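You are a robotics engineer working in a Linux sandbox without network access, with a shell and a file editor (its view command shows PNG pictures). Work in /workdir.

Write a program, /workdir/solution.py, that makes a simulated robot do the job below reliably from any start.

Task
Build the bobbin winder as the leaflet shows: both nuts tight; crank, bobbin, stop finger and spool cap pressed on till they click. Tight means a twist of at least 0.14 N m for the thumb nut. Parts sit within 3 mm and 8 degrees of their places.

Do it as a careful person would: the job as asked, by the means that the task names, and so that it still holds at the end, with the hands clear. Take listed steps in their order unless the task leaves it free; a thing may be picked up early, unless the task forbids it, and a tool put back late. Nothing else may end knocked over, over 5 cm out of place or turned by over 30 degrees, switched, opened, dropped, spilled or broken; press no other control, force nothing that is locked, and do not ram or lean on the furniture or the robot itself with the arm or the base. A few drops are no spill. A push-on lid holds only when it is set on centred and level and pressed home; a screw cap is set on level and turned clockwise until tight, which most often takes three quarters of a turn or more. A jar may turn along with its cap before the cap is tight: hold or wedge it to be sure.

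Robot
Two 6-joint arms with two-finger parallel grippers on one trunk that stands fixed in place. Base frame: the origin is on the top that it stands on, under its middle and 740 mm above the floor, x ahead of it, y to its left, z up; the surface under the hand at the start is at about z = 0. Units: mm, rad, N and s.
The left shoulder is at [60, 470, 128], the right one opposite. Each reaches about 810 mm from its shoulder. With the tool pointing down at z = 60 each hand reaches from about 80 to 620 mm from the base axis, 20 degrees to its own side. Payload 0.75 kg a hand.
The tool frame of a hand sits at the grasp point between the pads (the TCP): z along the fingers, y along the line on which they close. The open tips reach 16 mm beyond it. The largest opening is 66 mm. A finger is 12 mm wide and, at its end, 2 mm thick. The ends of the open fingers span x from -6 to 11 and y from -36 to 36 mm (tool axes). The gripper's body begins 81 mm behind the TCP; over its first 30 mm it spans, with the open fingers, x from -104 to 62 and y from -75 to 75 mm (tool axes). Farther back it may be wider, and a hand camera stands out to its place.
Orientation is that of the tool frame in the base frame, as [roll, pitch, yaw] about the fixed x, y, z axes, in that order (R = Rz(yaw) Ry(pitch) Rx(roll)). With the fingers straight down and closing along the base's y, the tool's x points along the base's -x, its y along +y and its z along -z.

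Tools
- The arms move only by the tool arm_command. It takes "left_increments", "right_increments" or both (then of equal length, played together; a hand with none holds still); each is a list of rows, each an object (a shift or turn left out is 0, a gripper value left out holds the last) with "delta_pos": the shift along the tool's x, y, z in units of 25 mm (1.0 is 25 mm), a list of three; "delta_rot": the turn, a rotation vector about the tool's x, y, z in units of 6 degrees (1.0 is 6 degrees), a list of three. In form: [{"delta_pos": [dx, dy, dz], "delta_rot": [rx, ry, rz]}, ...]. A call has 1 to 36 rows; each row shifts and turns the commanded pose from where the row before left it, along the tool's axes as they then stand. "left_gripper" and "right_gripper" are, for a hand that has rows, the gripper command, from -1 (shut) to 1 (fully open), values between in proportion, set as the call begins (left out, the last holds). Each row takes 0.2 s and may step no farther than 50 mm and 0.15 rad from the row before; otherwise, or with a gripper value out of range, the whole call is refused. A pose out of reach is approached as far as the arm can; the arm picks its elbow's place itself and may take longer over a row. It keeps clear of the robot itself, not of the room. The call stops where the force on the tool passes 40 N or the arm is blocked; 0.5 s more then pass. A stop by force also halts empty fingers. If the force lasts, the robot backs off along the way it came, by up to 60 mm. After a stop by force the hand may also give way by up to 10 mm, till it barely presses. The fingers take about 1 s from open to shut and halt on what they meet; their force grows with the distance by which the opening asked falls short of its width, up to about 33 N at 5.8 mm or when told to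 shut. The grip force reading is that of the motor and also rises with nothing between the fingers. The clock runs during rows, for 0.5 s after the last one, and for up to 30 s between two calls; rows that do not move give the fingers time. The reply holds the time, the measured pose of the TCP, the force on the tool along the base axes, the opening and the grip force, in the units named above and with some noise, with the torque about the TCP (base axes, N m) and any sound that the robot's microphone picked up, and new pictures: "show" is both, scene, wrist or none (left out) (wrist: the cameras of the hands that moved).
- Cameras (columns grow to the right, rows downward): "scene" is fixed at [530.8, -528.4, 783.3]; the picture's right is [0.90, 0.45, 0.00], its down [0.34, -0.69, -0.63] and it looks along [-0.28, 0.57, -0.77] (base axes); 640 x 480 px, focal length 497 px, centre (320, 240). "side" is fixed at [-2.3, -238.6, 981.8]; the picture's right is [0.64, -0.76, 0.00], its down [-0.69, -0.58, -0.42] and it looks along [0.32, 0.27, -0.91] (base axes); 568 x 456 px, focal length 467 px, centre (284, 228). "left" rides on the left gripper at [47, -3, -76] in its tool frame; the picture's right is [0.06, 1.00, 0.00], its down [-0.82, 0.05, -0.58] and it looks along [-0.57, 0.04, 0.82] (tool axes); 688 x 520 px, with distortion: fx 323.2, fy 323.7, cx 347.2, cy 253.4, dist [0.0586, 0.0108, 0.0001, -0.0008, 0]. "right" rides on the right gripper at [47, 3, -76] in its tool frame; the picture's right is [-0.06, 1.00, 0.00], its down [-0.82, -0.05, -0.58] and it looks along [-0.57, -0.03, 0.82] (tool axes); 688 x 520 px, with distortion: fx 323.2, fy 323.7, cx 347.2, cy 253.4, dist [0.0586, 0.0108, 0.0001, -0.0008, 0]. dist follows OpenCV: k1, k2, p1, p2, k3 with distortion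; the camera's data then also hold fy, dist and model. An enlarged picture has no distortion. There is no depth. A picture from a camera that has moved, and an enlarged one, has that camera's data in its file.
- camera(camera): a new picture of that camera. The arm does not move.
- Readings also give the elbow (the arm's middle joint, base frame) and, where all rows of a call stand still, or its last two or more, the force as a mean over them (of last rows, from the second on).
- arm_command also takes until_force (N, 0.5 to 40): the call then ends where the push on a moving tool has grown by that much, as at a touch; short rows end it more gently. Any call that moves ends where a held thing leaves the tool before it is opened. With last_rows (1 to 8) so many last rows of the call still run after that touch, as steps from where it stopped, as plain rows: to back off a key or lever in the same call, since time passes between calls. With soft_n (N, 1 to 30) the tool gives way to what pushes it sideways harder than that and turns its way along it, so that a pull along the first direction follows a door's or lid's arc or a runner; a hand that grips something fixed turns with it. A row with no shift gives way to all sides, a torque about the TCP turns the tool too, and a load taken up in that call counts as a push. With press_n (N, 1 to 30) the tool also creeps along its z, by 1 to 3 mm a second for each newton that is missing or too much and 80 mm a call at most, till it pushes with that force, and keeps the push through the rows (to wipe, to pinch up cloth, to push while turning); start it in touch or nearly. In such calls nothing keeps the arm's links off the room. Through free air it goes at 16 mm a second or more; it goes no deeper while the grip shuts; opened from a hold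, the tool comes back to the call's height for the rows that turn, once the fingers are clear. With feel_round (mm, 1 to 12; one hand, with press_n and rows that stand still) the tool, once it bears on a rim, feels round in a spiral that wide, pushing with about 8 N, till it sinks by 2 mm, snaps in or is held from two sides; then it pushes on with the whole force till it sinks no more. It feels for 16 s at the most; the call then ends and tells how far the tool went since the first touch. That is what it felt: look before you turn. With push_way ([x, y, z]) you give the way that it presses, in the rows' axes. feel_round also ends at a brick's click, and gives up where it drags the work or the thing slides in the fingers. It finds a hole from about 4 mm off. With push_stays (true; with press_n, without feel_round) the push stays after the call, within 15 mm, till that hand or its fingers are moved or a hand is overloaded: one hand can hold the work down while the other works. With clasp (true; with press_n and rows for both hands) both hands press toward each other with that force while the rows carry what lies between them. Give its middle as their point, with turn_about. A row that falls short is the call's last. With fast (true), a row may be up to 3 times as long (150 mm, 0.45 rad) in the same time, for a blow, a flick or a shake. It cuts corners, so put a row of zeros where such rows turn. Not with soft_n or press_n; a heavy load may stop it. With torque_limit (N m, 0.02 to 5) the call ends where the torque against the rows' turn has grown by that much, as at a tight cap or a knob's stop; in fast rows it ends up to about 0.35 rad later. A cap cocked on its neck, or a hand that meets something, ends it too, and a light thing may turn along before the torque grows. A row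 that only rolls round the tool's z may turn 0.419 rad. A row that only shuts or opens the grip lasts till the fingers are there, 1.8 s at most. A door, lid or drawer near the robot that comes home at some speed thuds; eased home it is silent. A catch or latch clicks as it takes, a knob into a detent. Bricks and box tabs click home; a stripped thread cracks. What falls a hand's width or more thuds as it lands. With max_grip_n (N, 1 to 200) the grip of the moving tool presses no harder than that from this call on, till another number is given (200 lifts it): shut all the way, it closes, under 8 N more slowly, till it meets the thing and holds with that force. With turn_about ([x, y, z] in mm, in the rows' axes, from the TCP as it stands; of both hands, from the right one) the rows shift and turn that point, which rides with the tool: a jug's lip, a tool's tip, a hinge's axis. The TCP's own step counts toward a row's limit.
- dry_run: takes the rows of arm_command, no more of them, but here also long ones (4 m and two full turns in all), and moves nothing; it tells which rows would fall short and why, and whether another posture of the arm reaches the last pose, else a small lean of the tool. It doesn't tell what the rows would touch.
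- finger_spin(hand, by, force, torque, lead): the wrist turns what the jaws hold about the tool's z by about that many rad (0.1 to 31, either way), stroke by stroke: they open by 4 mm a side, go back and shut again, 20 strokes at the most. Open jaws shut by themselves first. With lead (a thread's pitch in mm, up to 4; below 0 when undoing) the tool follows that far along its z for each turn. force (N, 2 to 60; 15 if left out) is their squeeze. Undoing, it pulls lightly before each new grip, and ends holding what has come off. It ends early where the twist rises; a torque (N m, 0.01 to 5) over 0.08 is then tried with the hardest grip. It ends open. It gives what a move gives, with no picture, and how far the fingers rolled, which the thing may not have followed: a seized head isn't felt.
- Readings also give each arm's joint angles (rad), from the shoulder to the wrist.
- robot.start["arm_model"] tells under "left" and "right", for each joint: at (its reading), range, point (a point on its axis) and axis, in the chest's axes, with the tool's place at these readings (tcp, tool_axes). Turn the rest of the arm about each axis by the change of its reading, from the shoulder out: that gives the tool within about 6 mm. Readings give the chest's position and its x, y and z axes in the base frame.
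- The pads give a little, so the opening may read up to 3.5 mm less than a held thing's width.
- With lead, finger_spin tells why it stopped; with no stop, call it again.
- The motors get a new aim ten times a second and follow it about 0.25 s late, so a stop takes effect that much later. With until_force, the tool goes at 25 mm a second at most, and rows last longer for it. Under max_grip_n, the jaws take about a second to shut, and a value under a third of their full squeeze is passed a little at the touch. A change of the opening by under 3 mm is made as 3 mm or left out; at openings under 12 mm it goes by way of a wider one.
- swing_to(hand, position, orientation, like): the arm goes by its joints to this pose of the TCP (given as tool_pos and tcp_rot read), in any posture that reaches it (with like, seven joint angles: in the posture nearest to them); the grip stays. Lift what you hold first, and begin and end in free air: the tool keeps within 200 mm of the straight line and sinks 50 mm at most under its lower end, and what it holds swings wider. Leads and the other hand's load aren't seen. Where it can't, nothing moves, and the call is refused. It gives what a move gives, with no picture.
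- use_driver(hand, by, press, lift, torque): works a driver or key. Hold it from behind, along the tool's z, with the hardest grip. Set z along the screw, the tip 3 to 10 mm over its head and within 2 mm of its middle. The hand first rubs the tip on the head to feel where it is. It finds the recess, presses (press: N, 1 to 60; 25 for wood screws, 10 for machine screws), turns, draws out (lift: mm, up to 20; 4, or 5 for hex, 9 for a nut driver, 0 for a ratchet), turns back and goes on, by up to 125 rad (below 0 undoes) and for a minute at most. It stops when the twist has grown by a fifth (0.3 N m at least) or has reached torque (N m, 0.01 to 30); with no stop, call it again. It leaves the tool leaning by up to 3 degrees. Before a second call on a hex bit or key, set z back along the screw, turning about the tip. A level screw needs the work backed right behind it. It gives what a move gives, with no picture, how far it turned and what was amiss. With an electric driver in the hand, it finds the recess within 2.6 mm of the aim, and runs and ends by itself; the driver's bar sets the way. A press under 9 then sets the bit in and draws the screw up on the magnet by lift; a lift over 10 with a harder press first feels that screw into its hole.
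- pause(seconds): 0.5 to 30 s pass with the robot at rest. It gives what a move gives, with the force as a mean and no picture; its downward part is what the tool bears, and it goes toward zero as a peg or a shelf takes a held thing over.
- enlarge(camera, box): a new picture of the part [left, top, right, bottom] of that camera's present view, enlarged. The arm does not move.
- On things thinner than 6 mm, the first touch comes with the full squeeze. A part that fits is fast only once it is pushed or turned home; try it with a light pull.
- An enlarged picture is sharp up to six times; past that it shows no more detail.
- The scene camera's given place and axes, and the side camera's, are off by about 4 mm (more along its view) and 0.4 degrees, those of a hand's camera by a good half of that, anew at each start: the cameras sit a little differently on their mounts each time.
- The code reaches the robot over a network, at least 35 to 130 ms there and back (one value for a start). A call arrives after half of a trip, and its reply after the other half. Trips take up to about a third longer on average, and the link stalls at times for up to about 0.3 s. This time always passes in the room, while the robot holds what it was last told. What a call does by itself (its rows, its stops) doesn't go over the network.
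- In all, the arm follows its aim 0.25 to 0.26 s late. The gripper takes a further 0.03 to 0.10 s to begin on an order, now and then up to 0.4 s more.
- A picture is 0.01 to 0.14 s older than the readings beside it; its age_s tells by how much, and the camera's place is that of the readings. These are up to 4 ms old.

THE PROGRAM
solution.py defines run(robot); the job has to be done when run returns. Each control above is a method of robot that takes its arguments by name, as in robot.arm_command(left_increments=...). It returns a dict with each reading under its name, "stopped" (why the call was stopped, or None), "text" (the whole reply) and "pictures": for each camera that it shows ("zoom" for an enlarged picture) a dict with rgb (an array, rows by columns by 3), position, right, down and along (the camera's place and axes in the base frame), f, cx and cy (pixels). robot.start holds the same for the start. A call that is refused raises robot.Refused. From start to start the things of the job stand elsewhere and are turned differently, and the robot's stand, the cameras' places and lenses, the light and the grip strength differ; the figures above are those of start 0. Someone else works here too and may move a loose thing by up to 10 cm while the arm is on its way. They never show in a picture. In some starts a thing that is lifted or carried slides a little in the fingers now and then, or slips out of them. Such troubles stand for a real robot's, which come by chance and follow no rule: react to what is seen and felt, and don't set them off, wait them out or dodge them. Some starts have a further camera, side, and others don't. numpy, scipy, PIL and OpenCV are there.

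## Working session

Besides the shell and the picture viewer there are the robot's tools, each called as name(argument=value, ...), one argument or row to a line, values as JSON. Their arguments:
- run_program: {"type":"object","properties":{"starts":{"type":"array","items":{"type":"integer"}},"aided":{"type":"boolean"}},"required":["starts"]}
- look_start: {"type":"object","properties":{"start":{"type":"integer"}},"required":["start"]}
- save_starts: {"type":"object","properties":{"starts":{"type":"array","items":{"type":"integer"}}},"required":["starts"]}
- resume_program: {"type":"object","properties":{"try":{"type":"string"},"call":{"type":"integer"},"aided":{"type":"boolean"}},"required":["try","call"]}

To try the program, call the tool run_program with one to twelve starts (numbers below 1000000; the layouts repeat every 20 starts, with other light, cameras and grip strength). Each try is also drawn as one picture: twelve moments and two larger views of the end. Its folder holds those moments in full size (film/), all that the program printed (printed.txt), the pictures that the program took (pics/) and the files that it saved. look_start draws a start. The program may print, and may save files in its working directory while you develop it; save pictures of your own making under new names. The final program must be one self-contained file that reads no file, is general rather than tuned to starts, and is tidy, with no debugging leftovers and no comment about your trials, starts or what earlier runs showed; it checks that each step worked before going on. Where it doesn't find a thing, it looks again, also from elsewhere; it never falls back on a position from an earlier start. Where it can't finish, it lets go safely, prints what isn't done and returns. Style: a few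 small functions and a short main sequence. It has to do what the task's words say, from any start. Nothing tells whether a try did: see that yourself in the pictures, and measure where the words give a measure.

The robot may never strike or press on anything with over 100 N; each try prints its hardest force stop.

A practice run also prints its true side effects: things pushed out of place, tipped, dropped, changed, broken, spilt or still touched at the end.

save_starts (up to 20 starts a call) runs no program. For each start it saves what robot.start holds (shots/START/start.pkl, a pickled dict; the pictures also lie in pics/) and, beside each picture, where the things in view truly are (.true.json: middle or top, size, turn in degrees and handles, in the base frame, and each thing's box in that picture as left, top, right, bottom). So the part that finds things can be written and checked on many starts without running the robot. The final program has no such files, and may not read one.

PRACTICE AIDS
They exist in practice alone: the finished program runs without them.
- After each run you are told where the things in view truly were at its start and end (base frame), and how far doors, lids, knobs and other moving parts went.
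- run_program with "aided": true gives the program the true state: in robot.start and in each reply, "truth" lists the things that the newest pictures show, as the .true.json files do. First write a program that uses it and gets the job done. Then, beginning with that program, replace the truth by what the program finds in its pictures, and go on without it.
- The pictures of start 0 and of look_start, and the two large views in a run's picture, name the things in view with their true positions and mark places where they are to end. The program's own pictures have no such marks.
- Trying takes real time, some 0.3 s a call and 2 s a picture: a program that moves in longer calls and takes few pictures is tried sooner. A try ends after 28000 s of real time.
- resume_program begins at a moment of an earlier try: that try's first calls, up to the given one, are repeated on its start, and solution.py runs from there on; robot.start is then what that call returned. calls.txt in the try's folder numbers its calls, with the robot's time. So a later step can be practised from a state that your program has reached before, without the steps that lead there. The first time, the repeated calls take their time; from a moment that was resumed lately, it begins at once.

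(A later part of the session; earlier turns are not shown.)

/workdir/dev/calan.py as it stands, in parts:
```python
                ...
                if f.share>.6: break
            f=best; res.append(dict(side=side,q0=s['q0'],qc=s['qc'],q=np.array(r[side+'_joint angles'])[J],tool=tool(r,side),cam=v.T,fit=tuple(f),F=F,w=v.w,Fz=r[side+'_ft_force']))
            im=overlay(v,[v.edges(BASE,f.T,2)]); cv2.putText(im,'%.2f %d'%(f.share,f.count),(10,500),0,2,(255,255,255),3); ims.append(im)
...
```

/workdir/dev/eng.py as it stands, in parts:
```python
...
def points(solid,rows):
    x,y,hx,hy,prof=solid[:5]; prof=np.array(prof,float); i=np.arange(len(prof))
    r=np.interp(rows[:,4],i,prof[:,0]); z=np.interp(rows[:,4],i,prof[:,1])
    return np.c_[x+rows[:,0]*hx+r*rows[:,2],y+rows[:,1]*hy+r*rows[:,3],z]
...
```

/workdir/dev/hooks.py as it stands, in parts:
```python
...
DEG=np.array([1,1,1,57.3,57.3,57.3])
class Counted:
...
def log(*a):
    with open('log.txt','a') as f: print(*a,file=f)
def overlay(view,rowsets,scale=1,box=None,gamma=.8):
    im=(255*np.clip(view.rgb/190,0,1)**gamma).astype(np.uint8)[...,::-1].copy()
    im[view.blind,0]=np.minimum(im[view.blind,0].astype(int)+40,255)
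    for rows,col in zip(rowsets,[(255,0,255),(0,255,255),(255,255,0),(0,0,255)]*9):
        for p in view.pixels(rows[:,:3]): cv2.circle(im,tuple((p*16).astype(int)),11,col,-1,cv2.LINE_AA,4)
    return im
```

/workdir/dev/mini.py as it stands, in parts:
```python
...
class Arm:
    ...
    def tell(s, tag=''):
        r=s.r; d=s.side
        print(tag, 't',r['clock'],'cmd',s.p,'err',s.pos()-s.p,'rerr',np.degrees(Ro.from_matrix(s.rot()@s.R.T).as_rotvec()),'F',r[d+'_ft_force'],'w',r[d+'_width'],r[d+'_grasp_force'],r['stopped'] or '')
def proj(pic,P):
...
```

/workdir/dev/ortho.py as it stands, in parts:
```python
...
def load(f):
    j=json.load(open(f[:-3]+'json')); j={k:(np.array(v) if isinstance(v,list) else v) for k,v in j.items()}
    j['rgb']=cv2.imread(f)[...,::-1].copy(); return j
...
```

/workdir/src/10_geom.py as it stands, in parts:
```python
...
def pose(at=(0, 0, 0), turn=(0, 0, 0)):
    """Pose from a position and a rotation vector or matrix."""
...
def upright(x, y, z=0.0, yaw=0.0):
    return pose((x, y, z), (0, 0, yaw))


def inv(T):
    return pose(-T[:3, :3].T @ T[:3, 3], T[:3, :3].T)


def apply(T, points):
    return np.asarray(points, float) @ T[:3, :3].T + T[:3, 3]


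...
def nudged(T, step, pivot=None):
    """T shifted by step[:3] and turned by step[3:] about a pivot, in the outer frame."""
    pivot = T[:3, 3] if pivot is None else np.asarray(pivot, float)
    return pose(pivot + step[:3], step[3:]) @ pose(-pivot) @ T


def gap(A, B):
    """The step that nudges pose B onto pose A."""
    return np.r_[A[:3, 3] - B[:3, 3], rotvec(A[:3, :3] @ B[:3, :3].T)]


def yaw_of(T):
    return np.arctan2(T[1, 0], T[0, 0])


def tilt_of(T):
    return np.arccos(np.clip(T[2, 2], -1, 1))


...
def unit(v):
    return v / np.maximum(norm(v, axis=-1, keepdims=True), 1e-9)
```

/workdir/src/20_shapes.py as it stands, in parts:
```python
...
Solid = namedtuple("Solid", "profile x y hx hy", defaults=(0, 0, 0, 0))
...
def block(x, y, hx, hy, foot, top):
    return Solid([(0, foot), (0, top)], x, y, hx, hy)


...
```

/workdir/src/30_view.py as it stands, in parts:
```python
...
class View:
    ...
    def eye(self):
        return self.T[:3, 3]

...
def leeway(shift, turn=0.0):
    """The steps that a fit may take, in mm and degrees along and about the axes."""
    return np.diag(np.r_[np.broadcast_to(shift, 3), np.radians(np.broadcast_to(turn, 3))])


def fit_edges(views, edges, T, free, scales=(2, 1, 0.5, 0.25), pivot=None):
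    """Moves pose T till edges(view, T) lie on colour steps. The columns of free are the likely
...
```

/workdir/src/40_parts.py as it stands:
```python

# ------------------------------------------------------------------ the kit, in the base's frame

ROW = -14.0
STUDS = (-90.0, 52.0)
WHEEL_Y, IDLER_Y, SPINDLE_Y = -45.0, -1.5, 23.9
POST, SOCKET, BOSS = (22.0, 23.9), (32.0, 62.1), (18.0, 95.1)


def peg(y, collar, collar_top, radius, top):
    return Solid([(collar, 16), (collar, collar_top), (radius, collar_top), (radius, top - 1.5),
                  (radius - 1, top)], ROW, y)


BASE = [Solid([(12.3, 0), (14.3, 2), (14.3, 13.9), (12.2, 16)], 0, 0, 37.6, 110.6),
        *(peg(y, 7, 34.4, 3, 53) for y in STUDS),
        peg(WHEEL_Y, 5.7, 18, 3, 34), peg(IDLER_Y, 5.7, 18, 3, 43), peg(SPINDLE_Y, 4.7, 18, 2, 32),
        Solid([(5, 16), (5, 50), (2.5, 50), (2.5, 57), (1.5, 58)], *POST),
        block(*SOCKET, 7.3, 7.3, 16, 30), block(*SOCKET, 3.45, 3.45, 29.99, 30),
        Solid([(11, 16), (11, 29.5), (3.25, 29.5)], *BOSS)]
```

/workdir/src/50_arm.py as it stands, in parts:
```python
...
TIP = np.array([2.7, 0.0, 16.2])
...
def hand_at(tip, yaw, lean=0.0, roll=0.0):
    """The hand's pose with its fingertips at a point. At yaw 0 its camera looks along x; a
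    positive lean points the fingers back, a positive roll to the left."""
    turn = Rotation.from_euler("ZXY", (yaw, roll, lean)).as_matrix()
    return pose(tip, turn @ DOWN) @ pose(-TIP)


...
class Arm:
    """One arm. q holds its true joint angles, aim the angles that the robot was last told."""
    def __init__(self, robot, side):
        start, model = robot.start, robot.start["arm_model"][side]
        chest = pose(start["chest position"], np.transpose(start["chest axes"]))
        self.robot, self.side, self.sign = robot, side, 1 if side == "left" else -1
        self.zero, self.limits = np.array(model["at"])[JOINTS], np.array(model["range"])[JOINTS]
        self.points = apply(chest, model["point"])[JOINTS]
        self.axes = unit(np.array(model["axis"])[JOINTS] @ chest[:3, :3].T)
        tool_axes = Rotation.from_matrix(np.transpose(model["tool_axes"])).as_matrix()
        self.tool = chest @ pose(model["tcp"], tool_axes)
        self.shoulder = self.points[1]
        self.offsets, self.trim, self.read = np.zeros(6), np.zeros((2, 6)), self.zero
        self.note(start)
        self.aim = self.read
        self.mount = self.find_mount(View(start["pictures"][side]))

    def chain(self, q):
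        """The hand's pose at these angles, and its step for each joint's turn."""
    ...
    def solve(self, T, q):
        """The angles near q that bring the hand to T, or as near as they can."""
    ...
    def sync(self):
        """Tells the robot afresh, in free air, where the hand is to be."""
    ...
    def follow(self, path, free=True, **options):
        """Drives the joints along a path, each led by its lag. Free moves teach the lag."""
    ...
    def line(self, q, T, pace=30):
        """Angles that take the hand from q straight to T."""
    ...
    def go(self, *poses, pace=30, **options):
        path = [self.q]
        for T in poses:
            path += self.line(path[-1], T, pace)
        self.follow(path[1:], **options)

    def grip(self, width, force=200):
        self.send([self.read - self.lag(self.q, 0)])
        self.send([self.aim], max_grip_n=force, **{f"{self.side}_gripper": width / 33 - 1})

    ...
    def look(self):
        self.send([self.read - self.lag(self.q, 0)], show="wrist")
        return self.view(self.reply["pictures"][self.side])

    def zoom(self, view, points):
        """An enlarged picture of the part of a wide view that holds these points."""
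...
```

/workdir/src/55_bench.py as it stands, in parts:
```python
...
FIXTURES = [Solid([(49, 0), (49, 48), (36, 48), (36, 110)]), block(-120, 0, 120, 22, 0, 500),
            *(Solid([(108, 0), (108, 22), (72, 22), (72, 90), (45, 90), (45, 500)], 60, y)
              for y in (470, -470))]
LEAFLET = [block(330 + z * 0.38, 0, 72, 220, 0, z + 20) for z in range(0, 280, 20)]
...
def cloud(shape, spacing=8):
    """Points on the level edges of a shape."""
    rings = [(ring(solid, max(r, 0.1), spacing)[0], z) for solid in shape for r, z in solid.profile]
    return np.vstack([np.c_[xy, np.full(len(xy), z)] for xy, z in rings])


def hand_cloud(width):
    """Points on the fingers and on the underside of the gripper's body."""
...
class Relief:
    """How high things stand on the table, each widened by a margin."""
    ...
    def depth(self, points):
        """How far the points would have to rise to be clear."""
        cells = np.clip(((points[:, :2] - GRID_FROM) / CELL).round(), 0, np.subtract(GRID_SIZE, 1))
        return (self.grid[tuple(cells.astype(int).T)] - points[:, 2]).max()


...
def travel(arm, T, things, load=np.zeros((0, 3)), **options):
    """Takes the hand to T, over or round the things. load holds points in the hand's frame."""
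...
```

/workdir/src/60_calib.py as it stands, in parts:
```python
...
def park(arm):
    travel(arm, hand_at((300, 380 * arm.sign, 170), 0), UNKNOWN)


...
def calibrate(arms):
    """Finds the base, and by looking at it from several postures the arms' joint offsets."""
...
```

```bash
cd /workdir && cat src/60_calib.py dev/hooks.py dev/m_side.py dev/lib.py dev/build.py
```

```text
# ------------------------------------------------------------------ learning the arms' errors

def tints(view):
    """The picture's colours as shares of the table's colour."""
    rgb = cv2.GaussianBlur(view.rgb, (0, 0), 0.8)
    some = rgb[::4, ::4][~view.blind[::4, ::4]]
    light = some.sum(1)
    return rgb / np.median(some[light > 0.75 * np.percentile(light, 70)], axis=0)


def spot_base(view):
    """A first pose of the base from its green patch, or None."""
    r, g, b = np.moveaxis(tints(view), -1, 0)
    green = ((g > 1.2 * r + 0.01) & (g > 0.92 * b) & (g < 0.8) & ~view.blind).astype(np.uint8)
    patches = [view.on_level(c[:, 0], 14)[:, :2].astype(np.float32)
               for c in cv2.findContours(green, cv2.RETR_EXTERNAL, cv2.CHAIN_APPROX_NONE)[0]]
    patches = [p for p in patches if 60 < p[:, 0].mean() < 460 and abs(p[:, 1].mean()) < 300]
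    patch = max(patches, key=cv2.contourArea, default=None)
    if patch is None or cv2.contourArea(patch) < 4000:
        return None
    centre, size, angle = cv2.minAreaRect(patch)
    return upright(*centre, 0, (np.radians(angle) + np.pi / 2 * (size[0] < size[1])) % np.pi - np.pi / 2)


def fit_base(view, guesses, scales):
    """The best fit of the bare base to a view whose camera may be far off."""
    fits = []
    for T in guesses:
        T = fit_edges([view], lambda v, T: v.edges(BASE[:1], T, 2), T, leeway(10, 4), scales, view.eye).T
        fits.append(fit_edges([view], lambda v, T: v.edges(BASE, T, 1), T, leeway(5, 2),
                              (2, 1.5, 1, 0.5, 0.3), view.eye))
    return max(fits, key=lambda fit: fit.share)


def reconcile(arms, sights, base):
    """Sets the arms' joint offsets so that all sights agree on one base, and gives its pose."""
    def misses(p):
        placed, out = upright(p[0], p[1], 0, p[2]), [p[3:] / 0.03]
        for arm, read, seen, weight in sights:
            offsets = p[3:].reshape(2, 6)[arms.index(arm)]
            out.append(weight @ gap(arm.chain(read + offsets)[0] @ arm.mount, placed @ seen))
        return np.concatenate(out)

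    start = np.r_[base[:2, 3], yaw_of(base), arms[0].offsets, arms[1].offsets]
    p = least_squares(misses, start, x_scale="jac", loss="soft_l1", f_scale=2).x
    arms[0].offsets, arms[1].offsets = p[3:].reshape(2, 6)
    return upright(p[0], p[1], 0, p[2])


def sight_of(arm, view, fit):
    spread = fit.spread + leeway(0.5, 0.1) ** 2
    return arm, arm.read, inv(fit.T) @ view.T, np.linalg.cholesky(np.linalg.inv(spread)).T


UNKNOWN = [(FIXTURES + [block(250, 0, 400, 700, 0, 95)], np.eye(4))]


def park(arm):
    travel(arm, hand_at((300, 380 * arm.sign, 170), 0), UNKNOWN)


def first_sight(arm):
    """Looks for the base from high above till its whole shape fits."""
    spots = [(250, 0), (150, 0), (350, 0), (250, 120 * arm.sign)] * 3
    target, yaw = spots.pop(0), 0.0
    for _ in range(10):
        arm.go(arm.viewpoint(np.r_[target, 16], 340, yaw, 0.1, -0.4 * arm.sign))
        view = arm.look()
        guess = spot_base(view)
        if guess is not None:
            fit = fit_base(view, [guess, guess @ upright(0, 0, 0, np.pi)], (6, 4, 3))
            if fit.share > 0.68:
                return sight_of(arm, view, fit), fit.T
        if guess is None or norm(guess[:2, 3] - target) < 15:
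            target = spots.pop(0)
        else:
            target, yaw = guess[:2, 3], yaw_of(guess)
    raise Trouble("the base was not found")


def calibrate(arms):
    """Finds the base, and by looking at it from several postures the arms' joint offsets."""
    sights = []
    for arm in arms:
        sight, base = first_sight(arm)
        sights.append(sight)
        base = reconcile(arms, sights, base)
        for distance, yaw, lean, roll in ((210, 0, -0.1, 0.1), (230, 0.9, -0.45, 0), (290, 1.6, -0.55, 0),
                                          (220, 1.2, 0, 0), (220, -0.5, -0.1, 0.3), (200, 0.2, 0.1, 0)):
            T = arm.viewpoint(apply(base, (0, 0, 16)), distance, -yaw * arm.sign, lean, -roll * arm.sign)
            if arm.posture(T) is not None:
                arm.go(T)
                view = arm.look()
                fit = fit_base(view, [base], (4, 3))
                if fit.share > 0.68:
                    sights.append(sight_of(arm, view, fit))
                    base = reconcile(arms, sights, base)
        park(arm)
    return base
# dev only: call counting, tracing, checkpoints
import pickle, time, os, sys
np.set_printoptions(precision=2, suppress=True, linewidth=220)
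DEG=np.array([1,1,1,57.3,57.3,57.3])
class Counted:
    def __init__(s,robot,n=0): s.__dict__.update(r=robot,n=n,start=robot.start,Refused=robot.Refused,truth={},clock=0); s.keep(robot.start)
    def keep(s,out):
        for t in out.get('truth',[]): s.truth[t['name']]=t
        s.clock=out.get('clock',s.clock)
    def __getattr__(s,k):
        f=getattr(s.r,k)
        def g(**kw):
            s.n+=1; out=f(**kw); s.keep(out)
            if out.get('stopped') or k in('finger_spin',) or 'hear' in out.get('text','') or 'sound' in out.get('text',''): log('   call',s.n,k,'|',' / '.join(l for l in out['text'].split('\n') if not l.startswith(('left_','right_','chest'))))
            return out
        return g
def log(*a):
    with open('log.txt','a') as f: print(*a,file=f)
def overlay(view,rowsets,scale=1,box=None,gamma=.8):
    im=(255*np.clip(view.rgb/190,0,1)**gamma).astype(np.uint8)[...,::-1].copy()
    im[view.blind,0]=np.minimum(im[view.blind,0].astype(int)+40,255)
    for rows,col in zip(rowsets,[(255,0,255),(0,255,255),(255,255,0),(0,0,255)]*9):
        for p in view.pixels(rows[:,:3]): cv2.circle(im,tuple((p*16).astype(int)),11,col,-1,cv2.LINE_AA,4)
    return im
def run(robot):
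    robot=Counted(robot); truth=[t for t in robot.start['truth']]
    arms=[Arm(robot,s) for s in('right','left')]
    for a in arms: a.sync(); park(a)
    rec=reconcile
    def r2(arms,sights,base):
        b=rec(arms,sights,base); a=sights[-1][0]; log(robot.n,robot.clock,a.side,len(sights),b[:2,3],round(yaw_of(b)*57.3,2),a.offsets*1000,'trim',a.trim.ravel()*1000); r2.s=sights; return b
    globals()['reconcile']=r2
    base=calibrate(arms)
    for a,read,seen,w in r2.s: log(a.side,gap(a.chain(read+a.offsets)[0]@a.mount,base@seen)*DEG)
    out=[]; truth=list({(t['name'],*t['centre']):t for t in truth+list(robot.truth.values())}.values())
    things=[(FIXTURES,np.eye(4)),(BASE+LEAFLET,base)]+[([block(0,0,t['size'][0]/2,t['size'][1]/2+6*(t['name']=='crank'),0,t['foot_top_z'][1])],upright(*t['centre'][:2],0,np.radians(t['yaw']))) for t in truth if 'base' not in t['name']]
    for a in arms:
        for t in truth:
            n=t['name']; P=np.array(t['centre'])
            if (P[1]>0)!=(a.side=='left') or 'base' in n: continue
            az=np.arctan2(*(P-a.shoulder)[1::-1])
            for dy,lean,dist in((0,-1.,190),(.9,-1.,190),(-.9,-.9,190),(.4,-.5,170),(0,.15,150)):
                T=a.viewpoint(P,dist+(90 if t['size'][0]>100 else 0),az+dy,lean)
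                if a.posture(T) is None: continue
                d=max(Relief(things,12).depth(apply(T,hand_cloud(66)))+14,0)
                if d>60: continue
                T=pose((0,0,d))@T
                if a.posture(T) is None: continue
                travel(a,T,things); v=a.look(); h=np.array(t['size'])/2; h[:2]=h[:2].max()
                z=a.zoom(v,P+np.array([[i,j,k] for i in(-1,1) for j in(-1,1) for k in(-1,1)])*h*.7)
                z.rgb=z.rgb.astype(np.float16); out.append((n,t,z))
        park(a)
    pickle.dump([(n,t,z.__dict__) for n,t,z in out],open('side.pkl','wb'))
import glob as _g, sys, pickle, os, time
for _f in sorted(_g.glob('/workdir/src/*.py')): exec(compile(open(_f).read(),_f,'exec'))
np.set_printoptions(precision=2, suppress=True, linewidth=200)
DEG=np.array([1,1,1,57.3,57.3,57.3])
def overlay(view,rowsets,scale=1,box=None,gamma=.8):
    im=(255*np.clip(view.rgb/190,0,1)**gamma).astype(np.uint8)[...,::-1].copy()
    im[view.blind,0]=np.minimum(im[view.blind,0].astype(int)+50,255)
    o=np.zeros(2)
    if box is not None: im=im[max(box[1],0):box[3],max(box[0],0):box[2]]; o=np.maximum(box[:2],0)
    im=cv2.resize(im,None,fx=scale,fy=scale,interpolation=cv2.INTER_CUBIC)
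    for rows,col in zip(rowsets,[(255,0,255),(0,255,255),(255,255,0),(0,0,255)]*9):
        for p in view.pixels(rows[:,:3]): cv2.circle(im,tuple((((p-o+.5)*scale-.5)*16).astype(int)),11,col,-1,cv2.LINE_AA,4)
    return im
"""python3 dev/build.py [devmain.py ...]: concatenates src (+ hooks + dev mains) into solution.py"""
import glob,sys
s=''.join(open(f).read() for f in sorted(glob.glob('/workdir/src/*.py')))
if sys.argv[1:]: s+='\n'+open('/workdir/dev/hooks.py').read()+''.join('\n'+open(f).read() for f in sys.argv[1:])
compile(s,'solution.py','exec'); open('/workdir/solution.py','w').write(s); print(len(s.split('\n')),'lines')
```

View /workdir/start0/pics/000_scene.png

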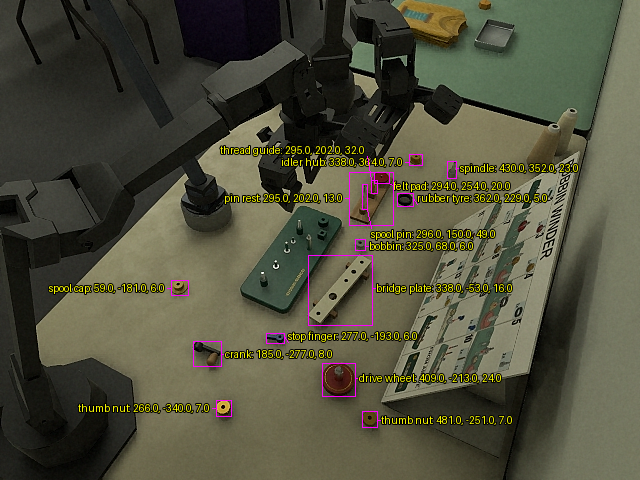

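```bash
cd /workdir && ls /tmp/*.png /workdir/*.png runs 2>/dev/null; python3 - <<'E'
import json,glob
f=sorted(glob.glob('shots/0/pics/*scene*.true.json'))[0]
d=json.load(open(f))
for t in (d if isinstance(d,list) else d.get('things',d)): print(t)
E
cat runs/014_start0/printed.txt | tail -30
```

```text
/tmp/010_start0.png
/tmp/010_start10.png
/tmp/010_start5.png
/tmp/leaf.png
/tmp/leaf_s.png
/tmp/m.png
/tmp/m1.png
/tmp/m_scene0.png
/tmp/m_scene1.png

runs:
002_start0
003_start0
004_start0
005_start0
006_start0
007_start0
008_start0
009_start0
010_start0
010_start10
010_start5
011_start0
011_start5
012_start0
013_start0
014_start0
{'name': 'drive wheel', 'centre': [409.0, -213.0, 24.0], 'size': [54.0, 54.0, 48.0], 'yaw': -56.0, 'tilt': 0, 'foot_top_z': [0.0, 48.0], 'box': [322, 363, 355, 396]}
{'name': 'idler hub', 'centre': [338.0, 364.0, 7.0], 'size': [29.0, 29.0, 14.0], 'yaw': 83.0, 'tilt': 0, 'foot_top_z': [0.0, 14.0], 'box': [409, 154, 422, 165]}
{'name': 'rubber tyre', 'centre': [362.0, 229.0, 5.0], 'size': [32.0, 32.0, 9.0], 'yaw': -157.0, 'tilt': 0, 'foot_top_z': [0.0, 9.0], 'box': [397, 193, 413, 206]}
{'name': 'spindle', 'centre': [430.0, 352.0, 23.0], 'size': [18.0, 18.0, 45.0], 'yaw': 24.0, 'tilt': 0, 'foot_top_z': [0.0, 45.0], 'box': [447, 161, 456, 178]}
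{'name': 'bridge plate', 'centre': [338.0, -53.0, 16.0], 'size': [170.0, 28.0, 8.0], 'yaw': -100.0, 'tilt': 0, 'foot_top_z': [12.0, 20.0], 'box': [308, 255, 372, 325]}
{'name': 'spool pin', 'centre': [296.0, 150.0, 49.0], 'size': [6.0, 6.0, 82.0], 'yaw': -89.0, 'tilt': 0, 'foot_top_z': [8.0, 90.0], 'box': [362, 184, 367, 209]}
{'name': 'felt pad', 'centre': [294.0, 254.0, 20.0], 'size': [34.0, 34.0, 4.0], 'yaw': -89.0, 'tilt': 0, 'foot_top_z': [18.0, 22.0], 'box': [374, 172, 389, 183]}
{'name': 'thread spool', 'centre': [203.0, 394.0, 26.0], 'size': [30.0, 30.0, 52.0], 'yaw': -97.0, 'tilt': 0, 'foot_top_z': [0.0, 52.0]}
{'name': 'thread guide', 'centre': [295.0, 202.0, 32.0], 'size': [6.0, 14.0, 48.0], 'yaw': -89.0, 'tilt': 0, 'foot_top_z': [8.0, 56.0], 'box': [371, 180, 377, 193]}
{'name': 'thumb nut', 'centre': [481.0, -251.0, 7.0], 'size': [22.0, 22.0, 13.0], 'yaw': 100.0, 'tilt': 0, 'foot_top_z': [0.0, 13.0], 'box': [362, 411, 377, 427]}
{'name': 'thumb nut', 'centre': [266.0, -340.0, 7.0], 'size': [22.0, 22.0, 13.0], 'yaw': 145.0, 'tilt': 0, 'foot_top_z': [0.0, 13.0], 'box': [216, 400, 231, 416]}
{'name': 'crank', 'centre': [185.0, -277.0, 8.0], 'size': [49.0, 18.0, 29.0], 'yaw': 6.0, 'tilt': 87, 'foot_top_z': [-3.0, 20.0], 'box': [193, 341, 221, 366]}
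{'name': 'bobbin', 'centre': [325.0, 68.0, 6.0], 'size': [21.0, 21.0, 12.0], 'yaw': 76.0, 'tilt': 0, 'foot_top_z': [0.0, 12.0], 'box': [355, 239, 365, 250]}
{'name': 'stop finger', 'centre': [277.0, -193.0, 6.0], 'size': [14.0, 31.0, 11.0], 'yaw': -72.0, 'tilt': 0, 'foot_top_z': [0.0, 11.0], 'box': [266, 333, 284, 343]}
{'name': 'spool cap', 'centre': [59.0, -181.0, 6.0], 'size': [32.0, 32.0, 12.0], 'yaw': -130.0, 'tilt': 0, 'foot_top_z': [0.0, 12.0], 'box': [171, 280, 188, 295]}
{'name': 'pin rest', 'centre': [295.0, 202.0, 13.0], 'size': [150.0, 44.0, 26.0], 'yaw': -89.0, 'tilt': 0, 'foot_top_z': [0.0, 26.0], 'box': [349, 172, 393, 225]}
```

View /tmp/leaf_s.png

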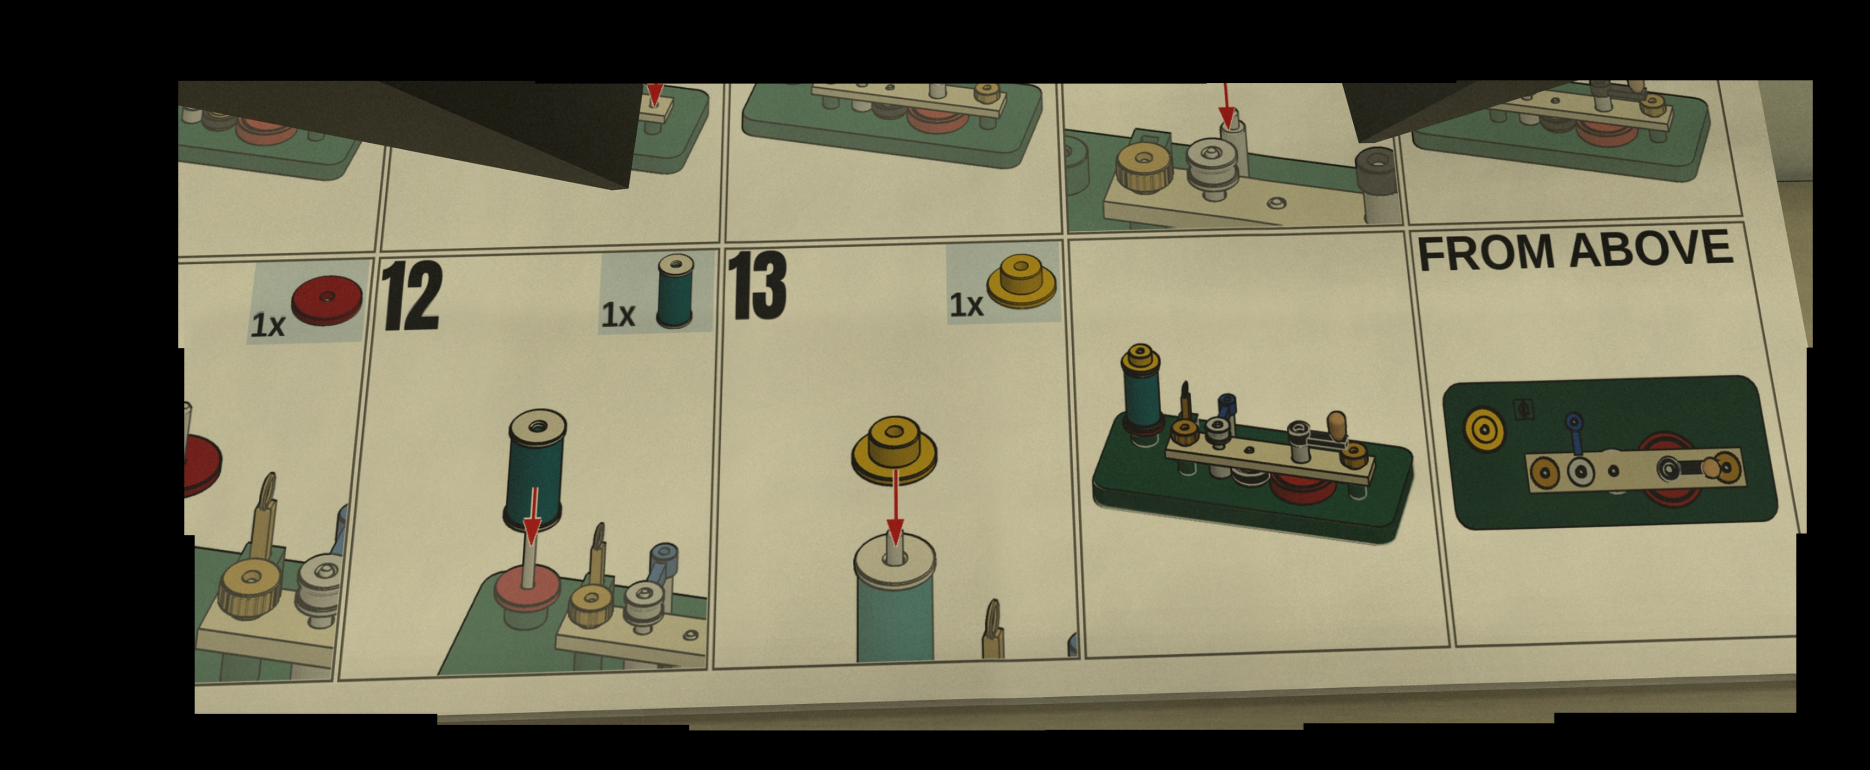

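```bash
cd /workdir && python3 - <<'E'
import json,glob,numpy as np,cv2
ims=[]
allt={}
for s in range(20):
    T={}
    for f in sorted(glob.glob(f'shots/{s}/pics/*.true.json')):
        d=json.load(open(f))
        for t in (d if isinstance(d,list) else d.get('things',d)): T[(t['name'],*t['centre'])]=t
    allt[s]=list(T.values())
    im=np.full((300,480,3),255,np.uint8)
    P=lambda x,y:(int(240-y*.36),int(250-x*.36))
    for y in(470,-470): cv2.circle(im,P(60,y),39,(150,150,150),1)
    cv2.circle(im,P(0,0),18,(150,150,150),-1)
    for t in T.values():
        c=t['centre']; a=np.radians(t['yaw']); R=np.array([[np.cos(a),-np.sin(a)],[np.sin(a),np.cos(a)]])
        pts=[P(*(c[:2]+R@(np.array(t['size'][:2])/2*k))) for k in((1,1),(1,-1),(-1,-1),(-1,1))]
        cv2.polylines(im,[np.array(pts)],True,(0,0,200) if t['name']=='crank' else (0,0,0),1)
        if t['name'] not in('felt pad','spool pin','thread guide'): cv2.putText(im,t['name'].split()[-1][:5],(P(*c[:2])[0]+5,P(*c[:2])[1]),0,.33,(200,0,0),1)
        if t['name']=='crank': cv2.line(im,P(*c[:2]),P(*(c[:2]+R@(50,0))),(0,0,255),1)
    cv2.putText(im,f'{s} n={len(T)}',(5,15),0,.5,(0,0,0),1); cv2.rectangle(im,(0,0),(479,299),(0,0,0),1)
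    ims.append(im)
cv2.imwrite('/tmp/m.png',np.vstack([np.hstack(ims[i:i+4]) for i in range(0,20,4)]))
import pickle; pickle.dump(allt,open('dev/truth20.pkl','wb'))
E
```

```text
(no output)
```

View /tmp/m.png

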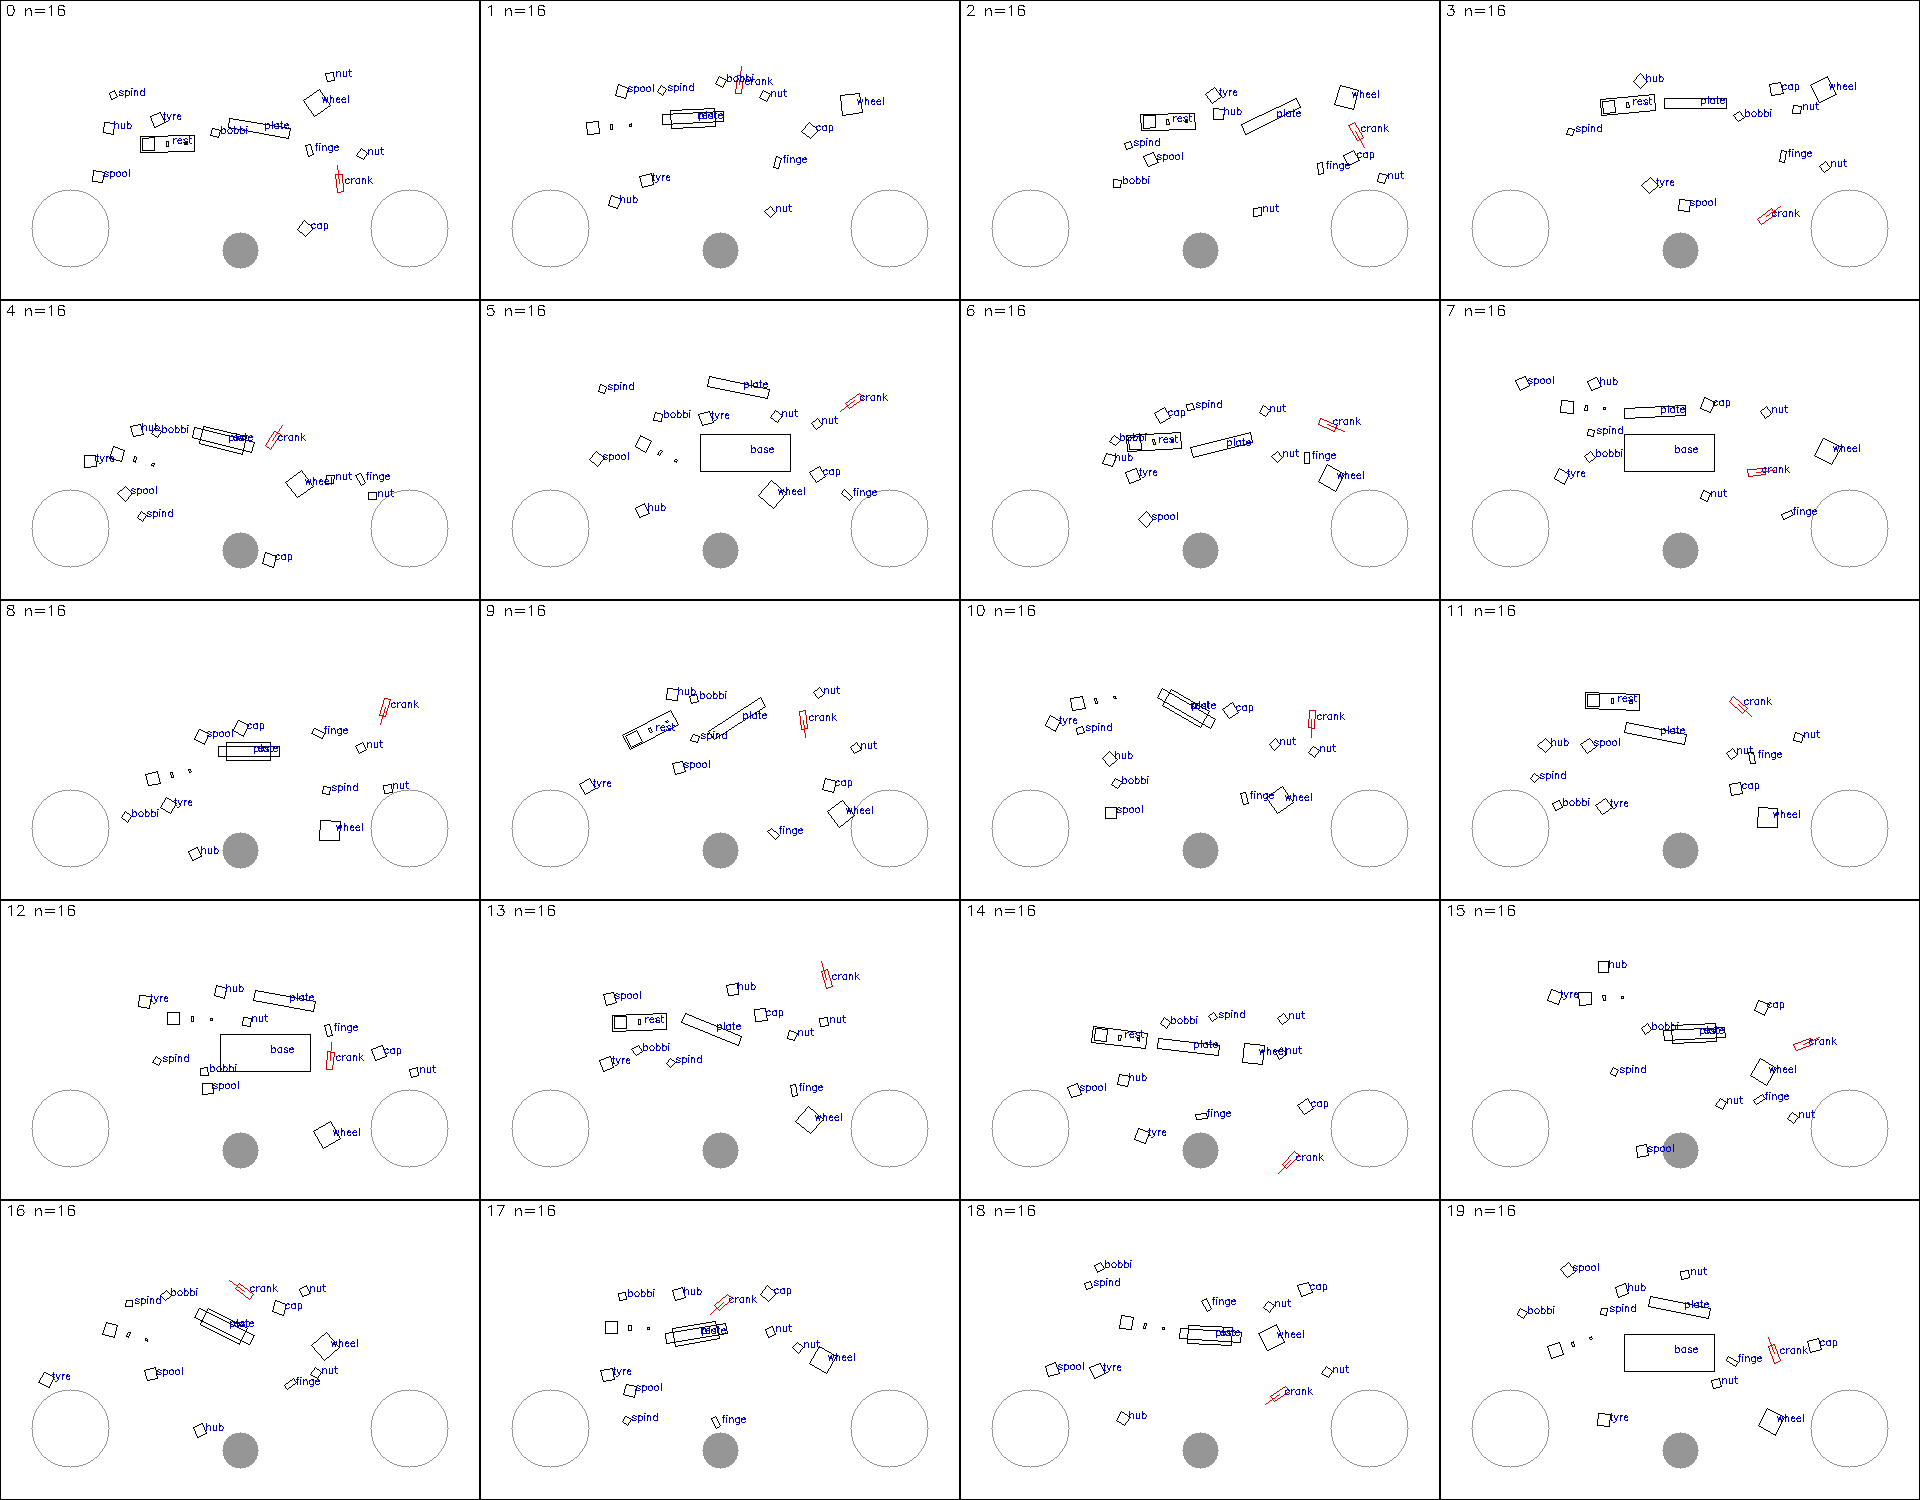

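```bash
cd /workdir && cat >> src/40_parts.py <<'E'


class Part:
    """A part of the kit. Its frame is at the foot of its hole. It ends at seat, and first meets
    its mate at the height entry. The fingers pinch it at that height, where it is that wide,
    with one of the yaws (any, if it is round). T is where it was last seen."""

    def __init__(self, name, shape, seat, entry, pinch, width, yaws=(), force=200, clicks=False):
        self.name, self.shape, self.seat, self.entry = name, shape, upright(*seat), entry
        self.pinch, self.width, self.yaws = pinch, width, yaws
        self.force, self.clicks = force, clicks
        self.points = cloud(shape)
        self.T, self.fitted = None, False


def turned(*profile):
    return [Solid(profile)]


def holes(z, *places):
    return [Solid([(radius, z - 0.01), (radius, z)], x) for x, radius in places]


ALONG, ACROSS = (0, np.pi), (np.pi / 2, -np.pi / 2)
WHEEL = turned((27, 0), (27, 11.4), (26.5, 11.9), (7, 11.9), (7, 39), (6, 40), (4, 40), (4, 47), (3, 48))
HUB = turned((14.6, 0.1), (14.6, 1.6), (14.1, 2.1), (11, 2.1), (11, 12.5), (10, 14), (3.28, 14))
TYRE = turned((15.9, 0.2), (15.9, 8.4), (15.3, 9), (12, 9), (11, 8))
SPINDLE = turned((9.05, 0.1), (9.05, 13.8), (4, 13.8), (4, 31.5), (3.5, 32), (2.87, 32), (2.87, 43.8), (1.7, 45))
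PLATE = [block(0, 0, 85, 13.9, 0, 8), *holes(8, (71, 3.8), (26, 7.8), (-17.5, 3.8), (-42.9, 4.8), (-71, 3.8))]
NUT = turned((6.65, 0.7), (6.65, 4.7), (10.75, 4.7), (10.75, 12.4), (10.15, 13), (3.26, 13))
BOBBIN = turned((10.5, 0.2), (10.5, 1.8), (9.4, 2.6), (9.4, 9.2), (10.5, 10), (10.5, 11.5), (10, 12), (4.13, 12), (3.1, 10.9))
CRANK = [*turned((8.97, 0.5), (8.97, 11.5), (4.26, 11.5)), block(24, 0, 16, 4.6, 0.8, 6.6),
         Solid([(4, 6.6), (7.1, 12.5), (7.1, 25.5), (4.4, 29)], 33.1)]
STOP = [*turned((7, 0.3), (7, 10.5), (6.5, 11), (2.73, 11)), block(15, 0, 8.7, 2.86, 0.4, 8.6)]
GUIDE = [block(0, 0, 3.04, 3.04, 0, 35.5), block(0, 0, 1.5, 5, 35.5, 48)]
PIN = turned((3, 0.5), (3, 81), (2, 82))
FELT = turned((17, 0), (17, 4), (3.6, 4))
SPOOL = turned((15, 0), (15, 2), (14, 2), (14, 50), (15, 50), (15, 52), (4.3, 52), (3.4, 51))
CAP = turned((16, 0.4), (16, 2.5), (9.6, 2.5), (9.6, 11.5), (9.1, 12), (3.25, 12))
PIN_REST = [block(0, 0, 75.3, 22, 0, 8), block(0, 0, 7.7, 7.7, 8, 22), Solid([(9, 8), (9, 22)], 52.3),
            Solid([(7, 8), (7, 18), (2.55, 18), (2.55, 26.5)], -52.3)]
PLATE_REST = [block(0, 0, 61, 25, 0, 12)]


def kit():
    """The parts in the order of the leaflet."""
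    right = -np.pi / 2
    return [Part("drive wheel", WHEEL, (ROW, WHEEL_Y, 18), 34, 27, 14),
            Part("idler hub", HUB, (ROW, IDLER_Y, 18), 43, 9, 22),
            Part("rubber tyre", TYRE, (ROW, IDLER_Y, 20.1), 32, 7, 32, force=4),
            Part("spindle", SPINDLE, (ROW, SPINDLE_Y, 18), 32, 22, 8),
            Part("bridge plate", PLATE, (ROW, -19, 34.4, right), 58, 5, 28, ALONG),
            *(Part("thumb nut", NUT, (ROW, y, 42.4), 53, 11, 21.5) for y in STUDS),
            Part("bobbin", BOBBIN, (ROW, SPINDLE_Y, 50), 63, 6.5, 21, clicks=True),
            Part("crank", CRANK, (ROW, WHEEL_Y, 58, right), 66, 7, 18, ALONG, clicks=True),
            Part("stop finger", STOP, (*POST, 50, np.pi), 58, 7, 14, ALONG, clicks=True),
            Part("thread guide", GUIDE, (*SOCKET, 16, right), 30, 27, 6, ACROSS),
            Part("spool pin", PIN, (*BOSS, 16), 29.5, 55, 6),
            Part("felt pad", FELT, (*BOSS, 29.5), 98, 2, 34, force=4),
            Part("thread spool", SPOOL, (*BOSS, 33.5), 98, 41, 30),
            Part("spool cap", CAP, (*BOSS, 85.5), 98, 9, 19.2, clicks=True)]
E
python3 - <<'E'
import re
p='/workdir/src/55_bench.py'; s=open(p).read()
m=re.search(r'def cloud\(.*?\n\n\n',s,re.S); s=s.replace(m.group(0),''); open(p,'w').write(s)
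open('/workdir/src/20_shapes.py','a').write('\n\n'+m.group(0).rstrip()+'\n')
E
cat > dev/m_one.py <<'E'
# first aided pick & fit experiment
def truth_pose(t):
    c=np.array(t['centre']); T=upright(c[0],c[1],t['foot_top_z'][0],np.radians(t['yaw']))
    if t['name']=='stop finger': T=T@upright(0,8.5,0,-np.pi/2)
    return T
def save(name,view,rowsets): cv2.imwrite(f'{name}.jpg',overlay(view,rowsets))
class Bench:
    def things(s,*without):
        return [(FIXTURES,np.eye(4)),(BASE+LEAFLET,s.base)]+s.rests+[(p.shape,p.T) for p in s.parts if p not in without and p.T is not None]
def turnable(part,T,shift,turn):
    free=leeway(shift,turn); return free
def pinch(part,T,yaw,lean):
    return hand_at(apply(T,(0,0,part.pinch)),yaw,lean)@pose((0,0,5))
def lifted(T,z): return pose((0,0,z))@T
def settle(arm,T,point,tol,yaw=False):
    for k in range(14):
        hand,slope=arm.chain(arm.q); P=apply(hand,point)
        J=slope[:3]+np.cross(slope[3:].T,P-hand[:3,3]).T
        miss=np.r_[apply(T,point)-P,gap(T,hand)[5]*70]; J=np.vstack([J,slope[5]*70])
        step=np.zeros(6); js=[0,1,4,5]; step[js]=np.linalg.solve(J[:,js],miss); step[1]=0
        err=J*step; e=norm(err[:2].sum(1)); 
        log('    settle',k,'miss',miss,'step',step*1000,'e %.2f'%e)
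        if e<tol and (not yaw or abs(miss[3])<.4): return True
        big=norm(err[:2],axis=0)>tol*.6; big[5]=yaw and abs(miss[3])>.4
        step*=big
        back=np.where(big,-np.sign(step)*np.array([0,0,0,0,.014,.02]),0)
        q=arm.q
        arm.follow([q+back,q+back,q+back/2+step/2,q+step] if back.any() else [q+step])
    return False
def pick(b,arm,part,yaw,lean):
    things=b.things(part); opening=min(part.width+18,66)
    up=max(part.points[:,2].max()-part.pinch+18,30)
    arm.grip(opening)
    travel(arm,lifted(pinch(part,part.T,yaw,lean),up),b.things())
    view=arm.look(); z=arm.zoom(view,apply(part.T,part.points*1.3))
    rot=(0.3,0.3,6 if part.yaws else 0)
    f=fit_edges([z],lambda v,T:v.edges(part.shape,T,.5),part.T,leeway((5,5,2),rot),(3,2,1,.5,.25,.12))
    log(part.name,'seen',gap(f.T,part.T)*DEG,'share %.2f'%f.share); save(f'{b.robot.n:03d}_seen',z,[z.edges(part.shape,f.T,1)])
    if part.yaws: yaw+=yaw_of(f.T)-yaw_of(part.T)
    part.T=f.T; H=pinch(part,part.T,yaw,lean)
    arm.go(lifted(H,up-10),pace=10); arm.go(H,pace=6)
    log('  at grasp',gap(arm.hand,H)*DEG,arm.reply[arm.side+'_ft_force'])
    settle(arm,H,TIP,.8)
    arm.grip(0,part.force); log('  width',arm.width,arm.reply[arm.side+'_grasp_force'],gap(arm.hand,H)*DEG)
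    held=inv(arm.hand)@part.T; held[1,3]-=apply(held,(0,0,part.pinch))[1]
    held=in_hand(b,arm,part,held,arm.look())
    arm.go(lifted(arm.hand,30),pace=8); log('  lifted width',arm.width)
    return held
def in_hand(b,arm,part,held,view):
    T=arm.hand@held; z=arm.zoom(view,apply(T,part.points))
    R=arm.hand[:3,:3]; free=np.kron(np.eye(2),R)@leeway((2,1,2),(1,3,2 if part.yaws else 0))
    f=fit_edges([z],lambda v,T:v.edges(part.shape,T,.4),T,free,(2,1,.5,.25,.12),apply(T,(0,0,part.pinch)))
    new=inv(arm.hand)@f.T
    log('  in hand',b.robot.n,gap(new,held)*DEG,'tilt %.2f'%(tilt_of(f.T)*57.3),'share %.2f'%f.share,'sd',np.sqrt(np.diag(f.spread))*DEG,'pinch',apply(new,(0,0,part.pinch)))
    save(f'{b.robot.n:03d}_held',z,[z.edges(part.shape,f.T,1)]); return new
def at_seat(base,part,held,yaw):
    H=base@part.seat@inv(held)
    if not part.yaws:
        H=nudged(H,np.r_[0,0,0,0,0,yaw+np.pi-yaw_of(H)],apply(base,part.seat[:3,3]))
    return H
def see_base(b,arm,part,held,view,base):
    P=apply(base,(*part.seat[:2,3],part.entry))
    z=arm.zoom(view,P+np.array([(i,j,k) for i in(-32,32) for j in(-32,32) for k in(-25,0)]))
    shapes=[(BASE,np.eye(4))]+[(p.shape,p.seat) for p in b.parts if p.fitted]
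    def edges(v,T):
        placed=[(s,T@at) for s,at in shapes]
        return np.vstack([v.edges(s,at,.7,[(part.shape,arm.hand@held)]+[(o[1:] if o is BASE else o,t) for o,t in placed if t is not at]) for s,at in placed])
    f=fit_edges([z,view],edges,base,leeway(3,.5),(2,1,.5,.25,.15),P)
    log('  base',b.robot.n,np.r_[apply(f.T@inv(base),P)-P,gap(f.T,base)[3:]]*DEG,'share %.2f'%f.share,'sd',np.sqrt(np.diag(f.spread))*DEG)
    save(f'{b.robot.n:03d}_base',z,[edges(z,f.T)[::2]]); return f.T
def place(b,arm,part,held,yaw):
    base=b.base; lead=part.entry-part.seat[2,3]; load=apply(held,part.points)
    H=at_seat(base,part,held,yaw); fwd=-unit(H[:3,0]*(1,1,0)); r=min(norm(part.points[:,:2],axis=1).max(),27)
    S=pose(fwd*(r+6))@lifted(H,lead+12); S=lifted(S,max(Relief(b.things(part),6).depth(apply(S,np.vstack([load,hand_cloud(arm.width)])))+8,0))
    travel(arm,S,b.things(part),load); view=arm.look()
    held=in_hand(b,arm,part,held,view); base=see_base(b,arm,part,held,view,base)
    H=at_seat(base,part,held,yaw)
    arm.go(lifted(H,max(S[2,3]-H[2,3],lead+16)),lifted(H,lead+6),pace=6); view=arm.look()
    held=in_hand(b,arm,part,held,view); base=see_base(b,arm,part,held,view,base)
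    H=at_seat(base,part,held,yaw); point=held[:3,3]
    settle(arm,lifted(H,lead),point,.3,bool(part.yaws))
    def st(tag): log('  ',tag,b.robot.n,np.r_[apply(arm.hand,point)-apply(H,point),gap(arm.hand,H)[3:]]*DEG,'lead',lead,'F',np.round(arm.reply[arm.side+'_ft_force'],1),'w',arm.width)
    st('hover')
    q=arm.q; hand,slope=arm.chain(q); d=(arm.hand[2,3]-H[2,3]-lead+6)/-slope[2,1]
    arm.follow([q+np.array([0,d*k/4,0,0,0,0]) for k in(1,2,3,4)],False); st('engage')
    if arm.hand[2,3]-H[2,3]<lead-2.5:
        arm.go(lifted(H,-3),pace=4,free=False); st('down')
    view=arm.look(); in_hand(b,arm,part,held,view)
    return H,held
def release(b,arm,part):
    arm.grip(part.width+8); arm.go(lifted(arm.hand,45),pace=8)
    part.fitted=True; part.T=b.base@part.seat
    view=arm.look(); t=b.robot.truth.get(part.name); log('  truth',t['centre'],t['foot_top_z'],t['tilt'],t['yaw'])
def setup(robot):
    b=Bench(); b.robot=robot; truth=list(robot.start['truth'])
    b.arms=[Arm(robot,s) for s in('right','left')]
    for a in b.arms: a.sync(); park(a)
    b.base=calibrate(b.arms); b.parts=kit(); b.rests=[]
    truth=list({(t['name'],*t['centre']):t for t in truth+list(robot.truth.values())}.values())
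    for p in b.parts:
        t=next(t for t in truth if t['name']==p.name); truth.remove(t); p.T=truth_pose(t)
        if p.name=='crank': p.T=upright(*t['centre'][:2],0,np.radians(t['yaw']))@pose((-15.5,14.5,9),(np.pi/2,0,0))
        if p.name=='bridge plate': b.rests.append((PLATE_REST,lifted(p.T,-12)))
        if p.name=='thread guide': b.rests.append((PIN_REST,lifted(p.T,-8)))
    return b
def checkpoint(b,tag):
    r=b.robot
    for o in(b,*b.arms): o.robot=None
    for a in b.arms: a.reply={k:v for k,v in a.reply.items() if k!='pictures'}
    pickle.dump((b,r.n),open(f'cp_{tag}.pkl','wb')); log('CHECKPOINT',tag,r.n,'clock',r.clock)
    for o in(b,*b.arms): o.robot=r
def restore(robot,path):
    import io
    class U(pickle.Unpickler):
        def find_class(s,m,n): return globals()[n] if n in('Bench','Arm','Part','Solid','View','Fit') else super().find_class(m,n)
    b,n=U(open(path,'rb')).load(); r=Counted(robot,n)
    for o in(b,*b.arms): o.robot=r
    for p,new in zip(b.parts,kit()): p.__dict__.update({k:v for k,v in new.__dict__.items() if k not in('T','fitted')})
    return b
class _P(pickle.Pickler): pass
import types as _t
_m=sys.modules.setdefault(__name__,_t.ModuleType(__name__))
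def run(robot):
    for k in('Bench','Arm','Part','Solid','View','Fit'): setattr(sys.modules[__name__],k,globals()[k])
    res=open('/workdir/dev/resume.txt').read().strip()
    b=restore(robot,res) if res else setup(Counted(robot))
    checkpoint(b,'cal')
    R,L=b.arms
    for i,arm,yaw,yaw2 in((0,R,.9,1.3),(1,L,-.5,-1.4),(2,L,-.6,-1.5),(3,L,-.4,-1.5)):
        part=b.parts[i]
        if part.fitted: continue
        other=L if arm is R else R
        if other.hand[1,3]*other.sign<300: park(other)
        held=pick(b,arm,part,yaw,0); place(b,arm,part,held,yaw2); release(b,arm,part); checkpoint(b,str(i))
E
: > dev/resume.txt; python3 dev/build.py dev/m_one.py
```

```text
932 lines
```

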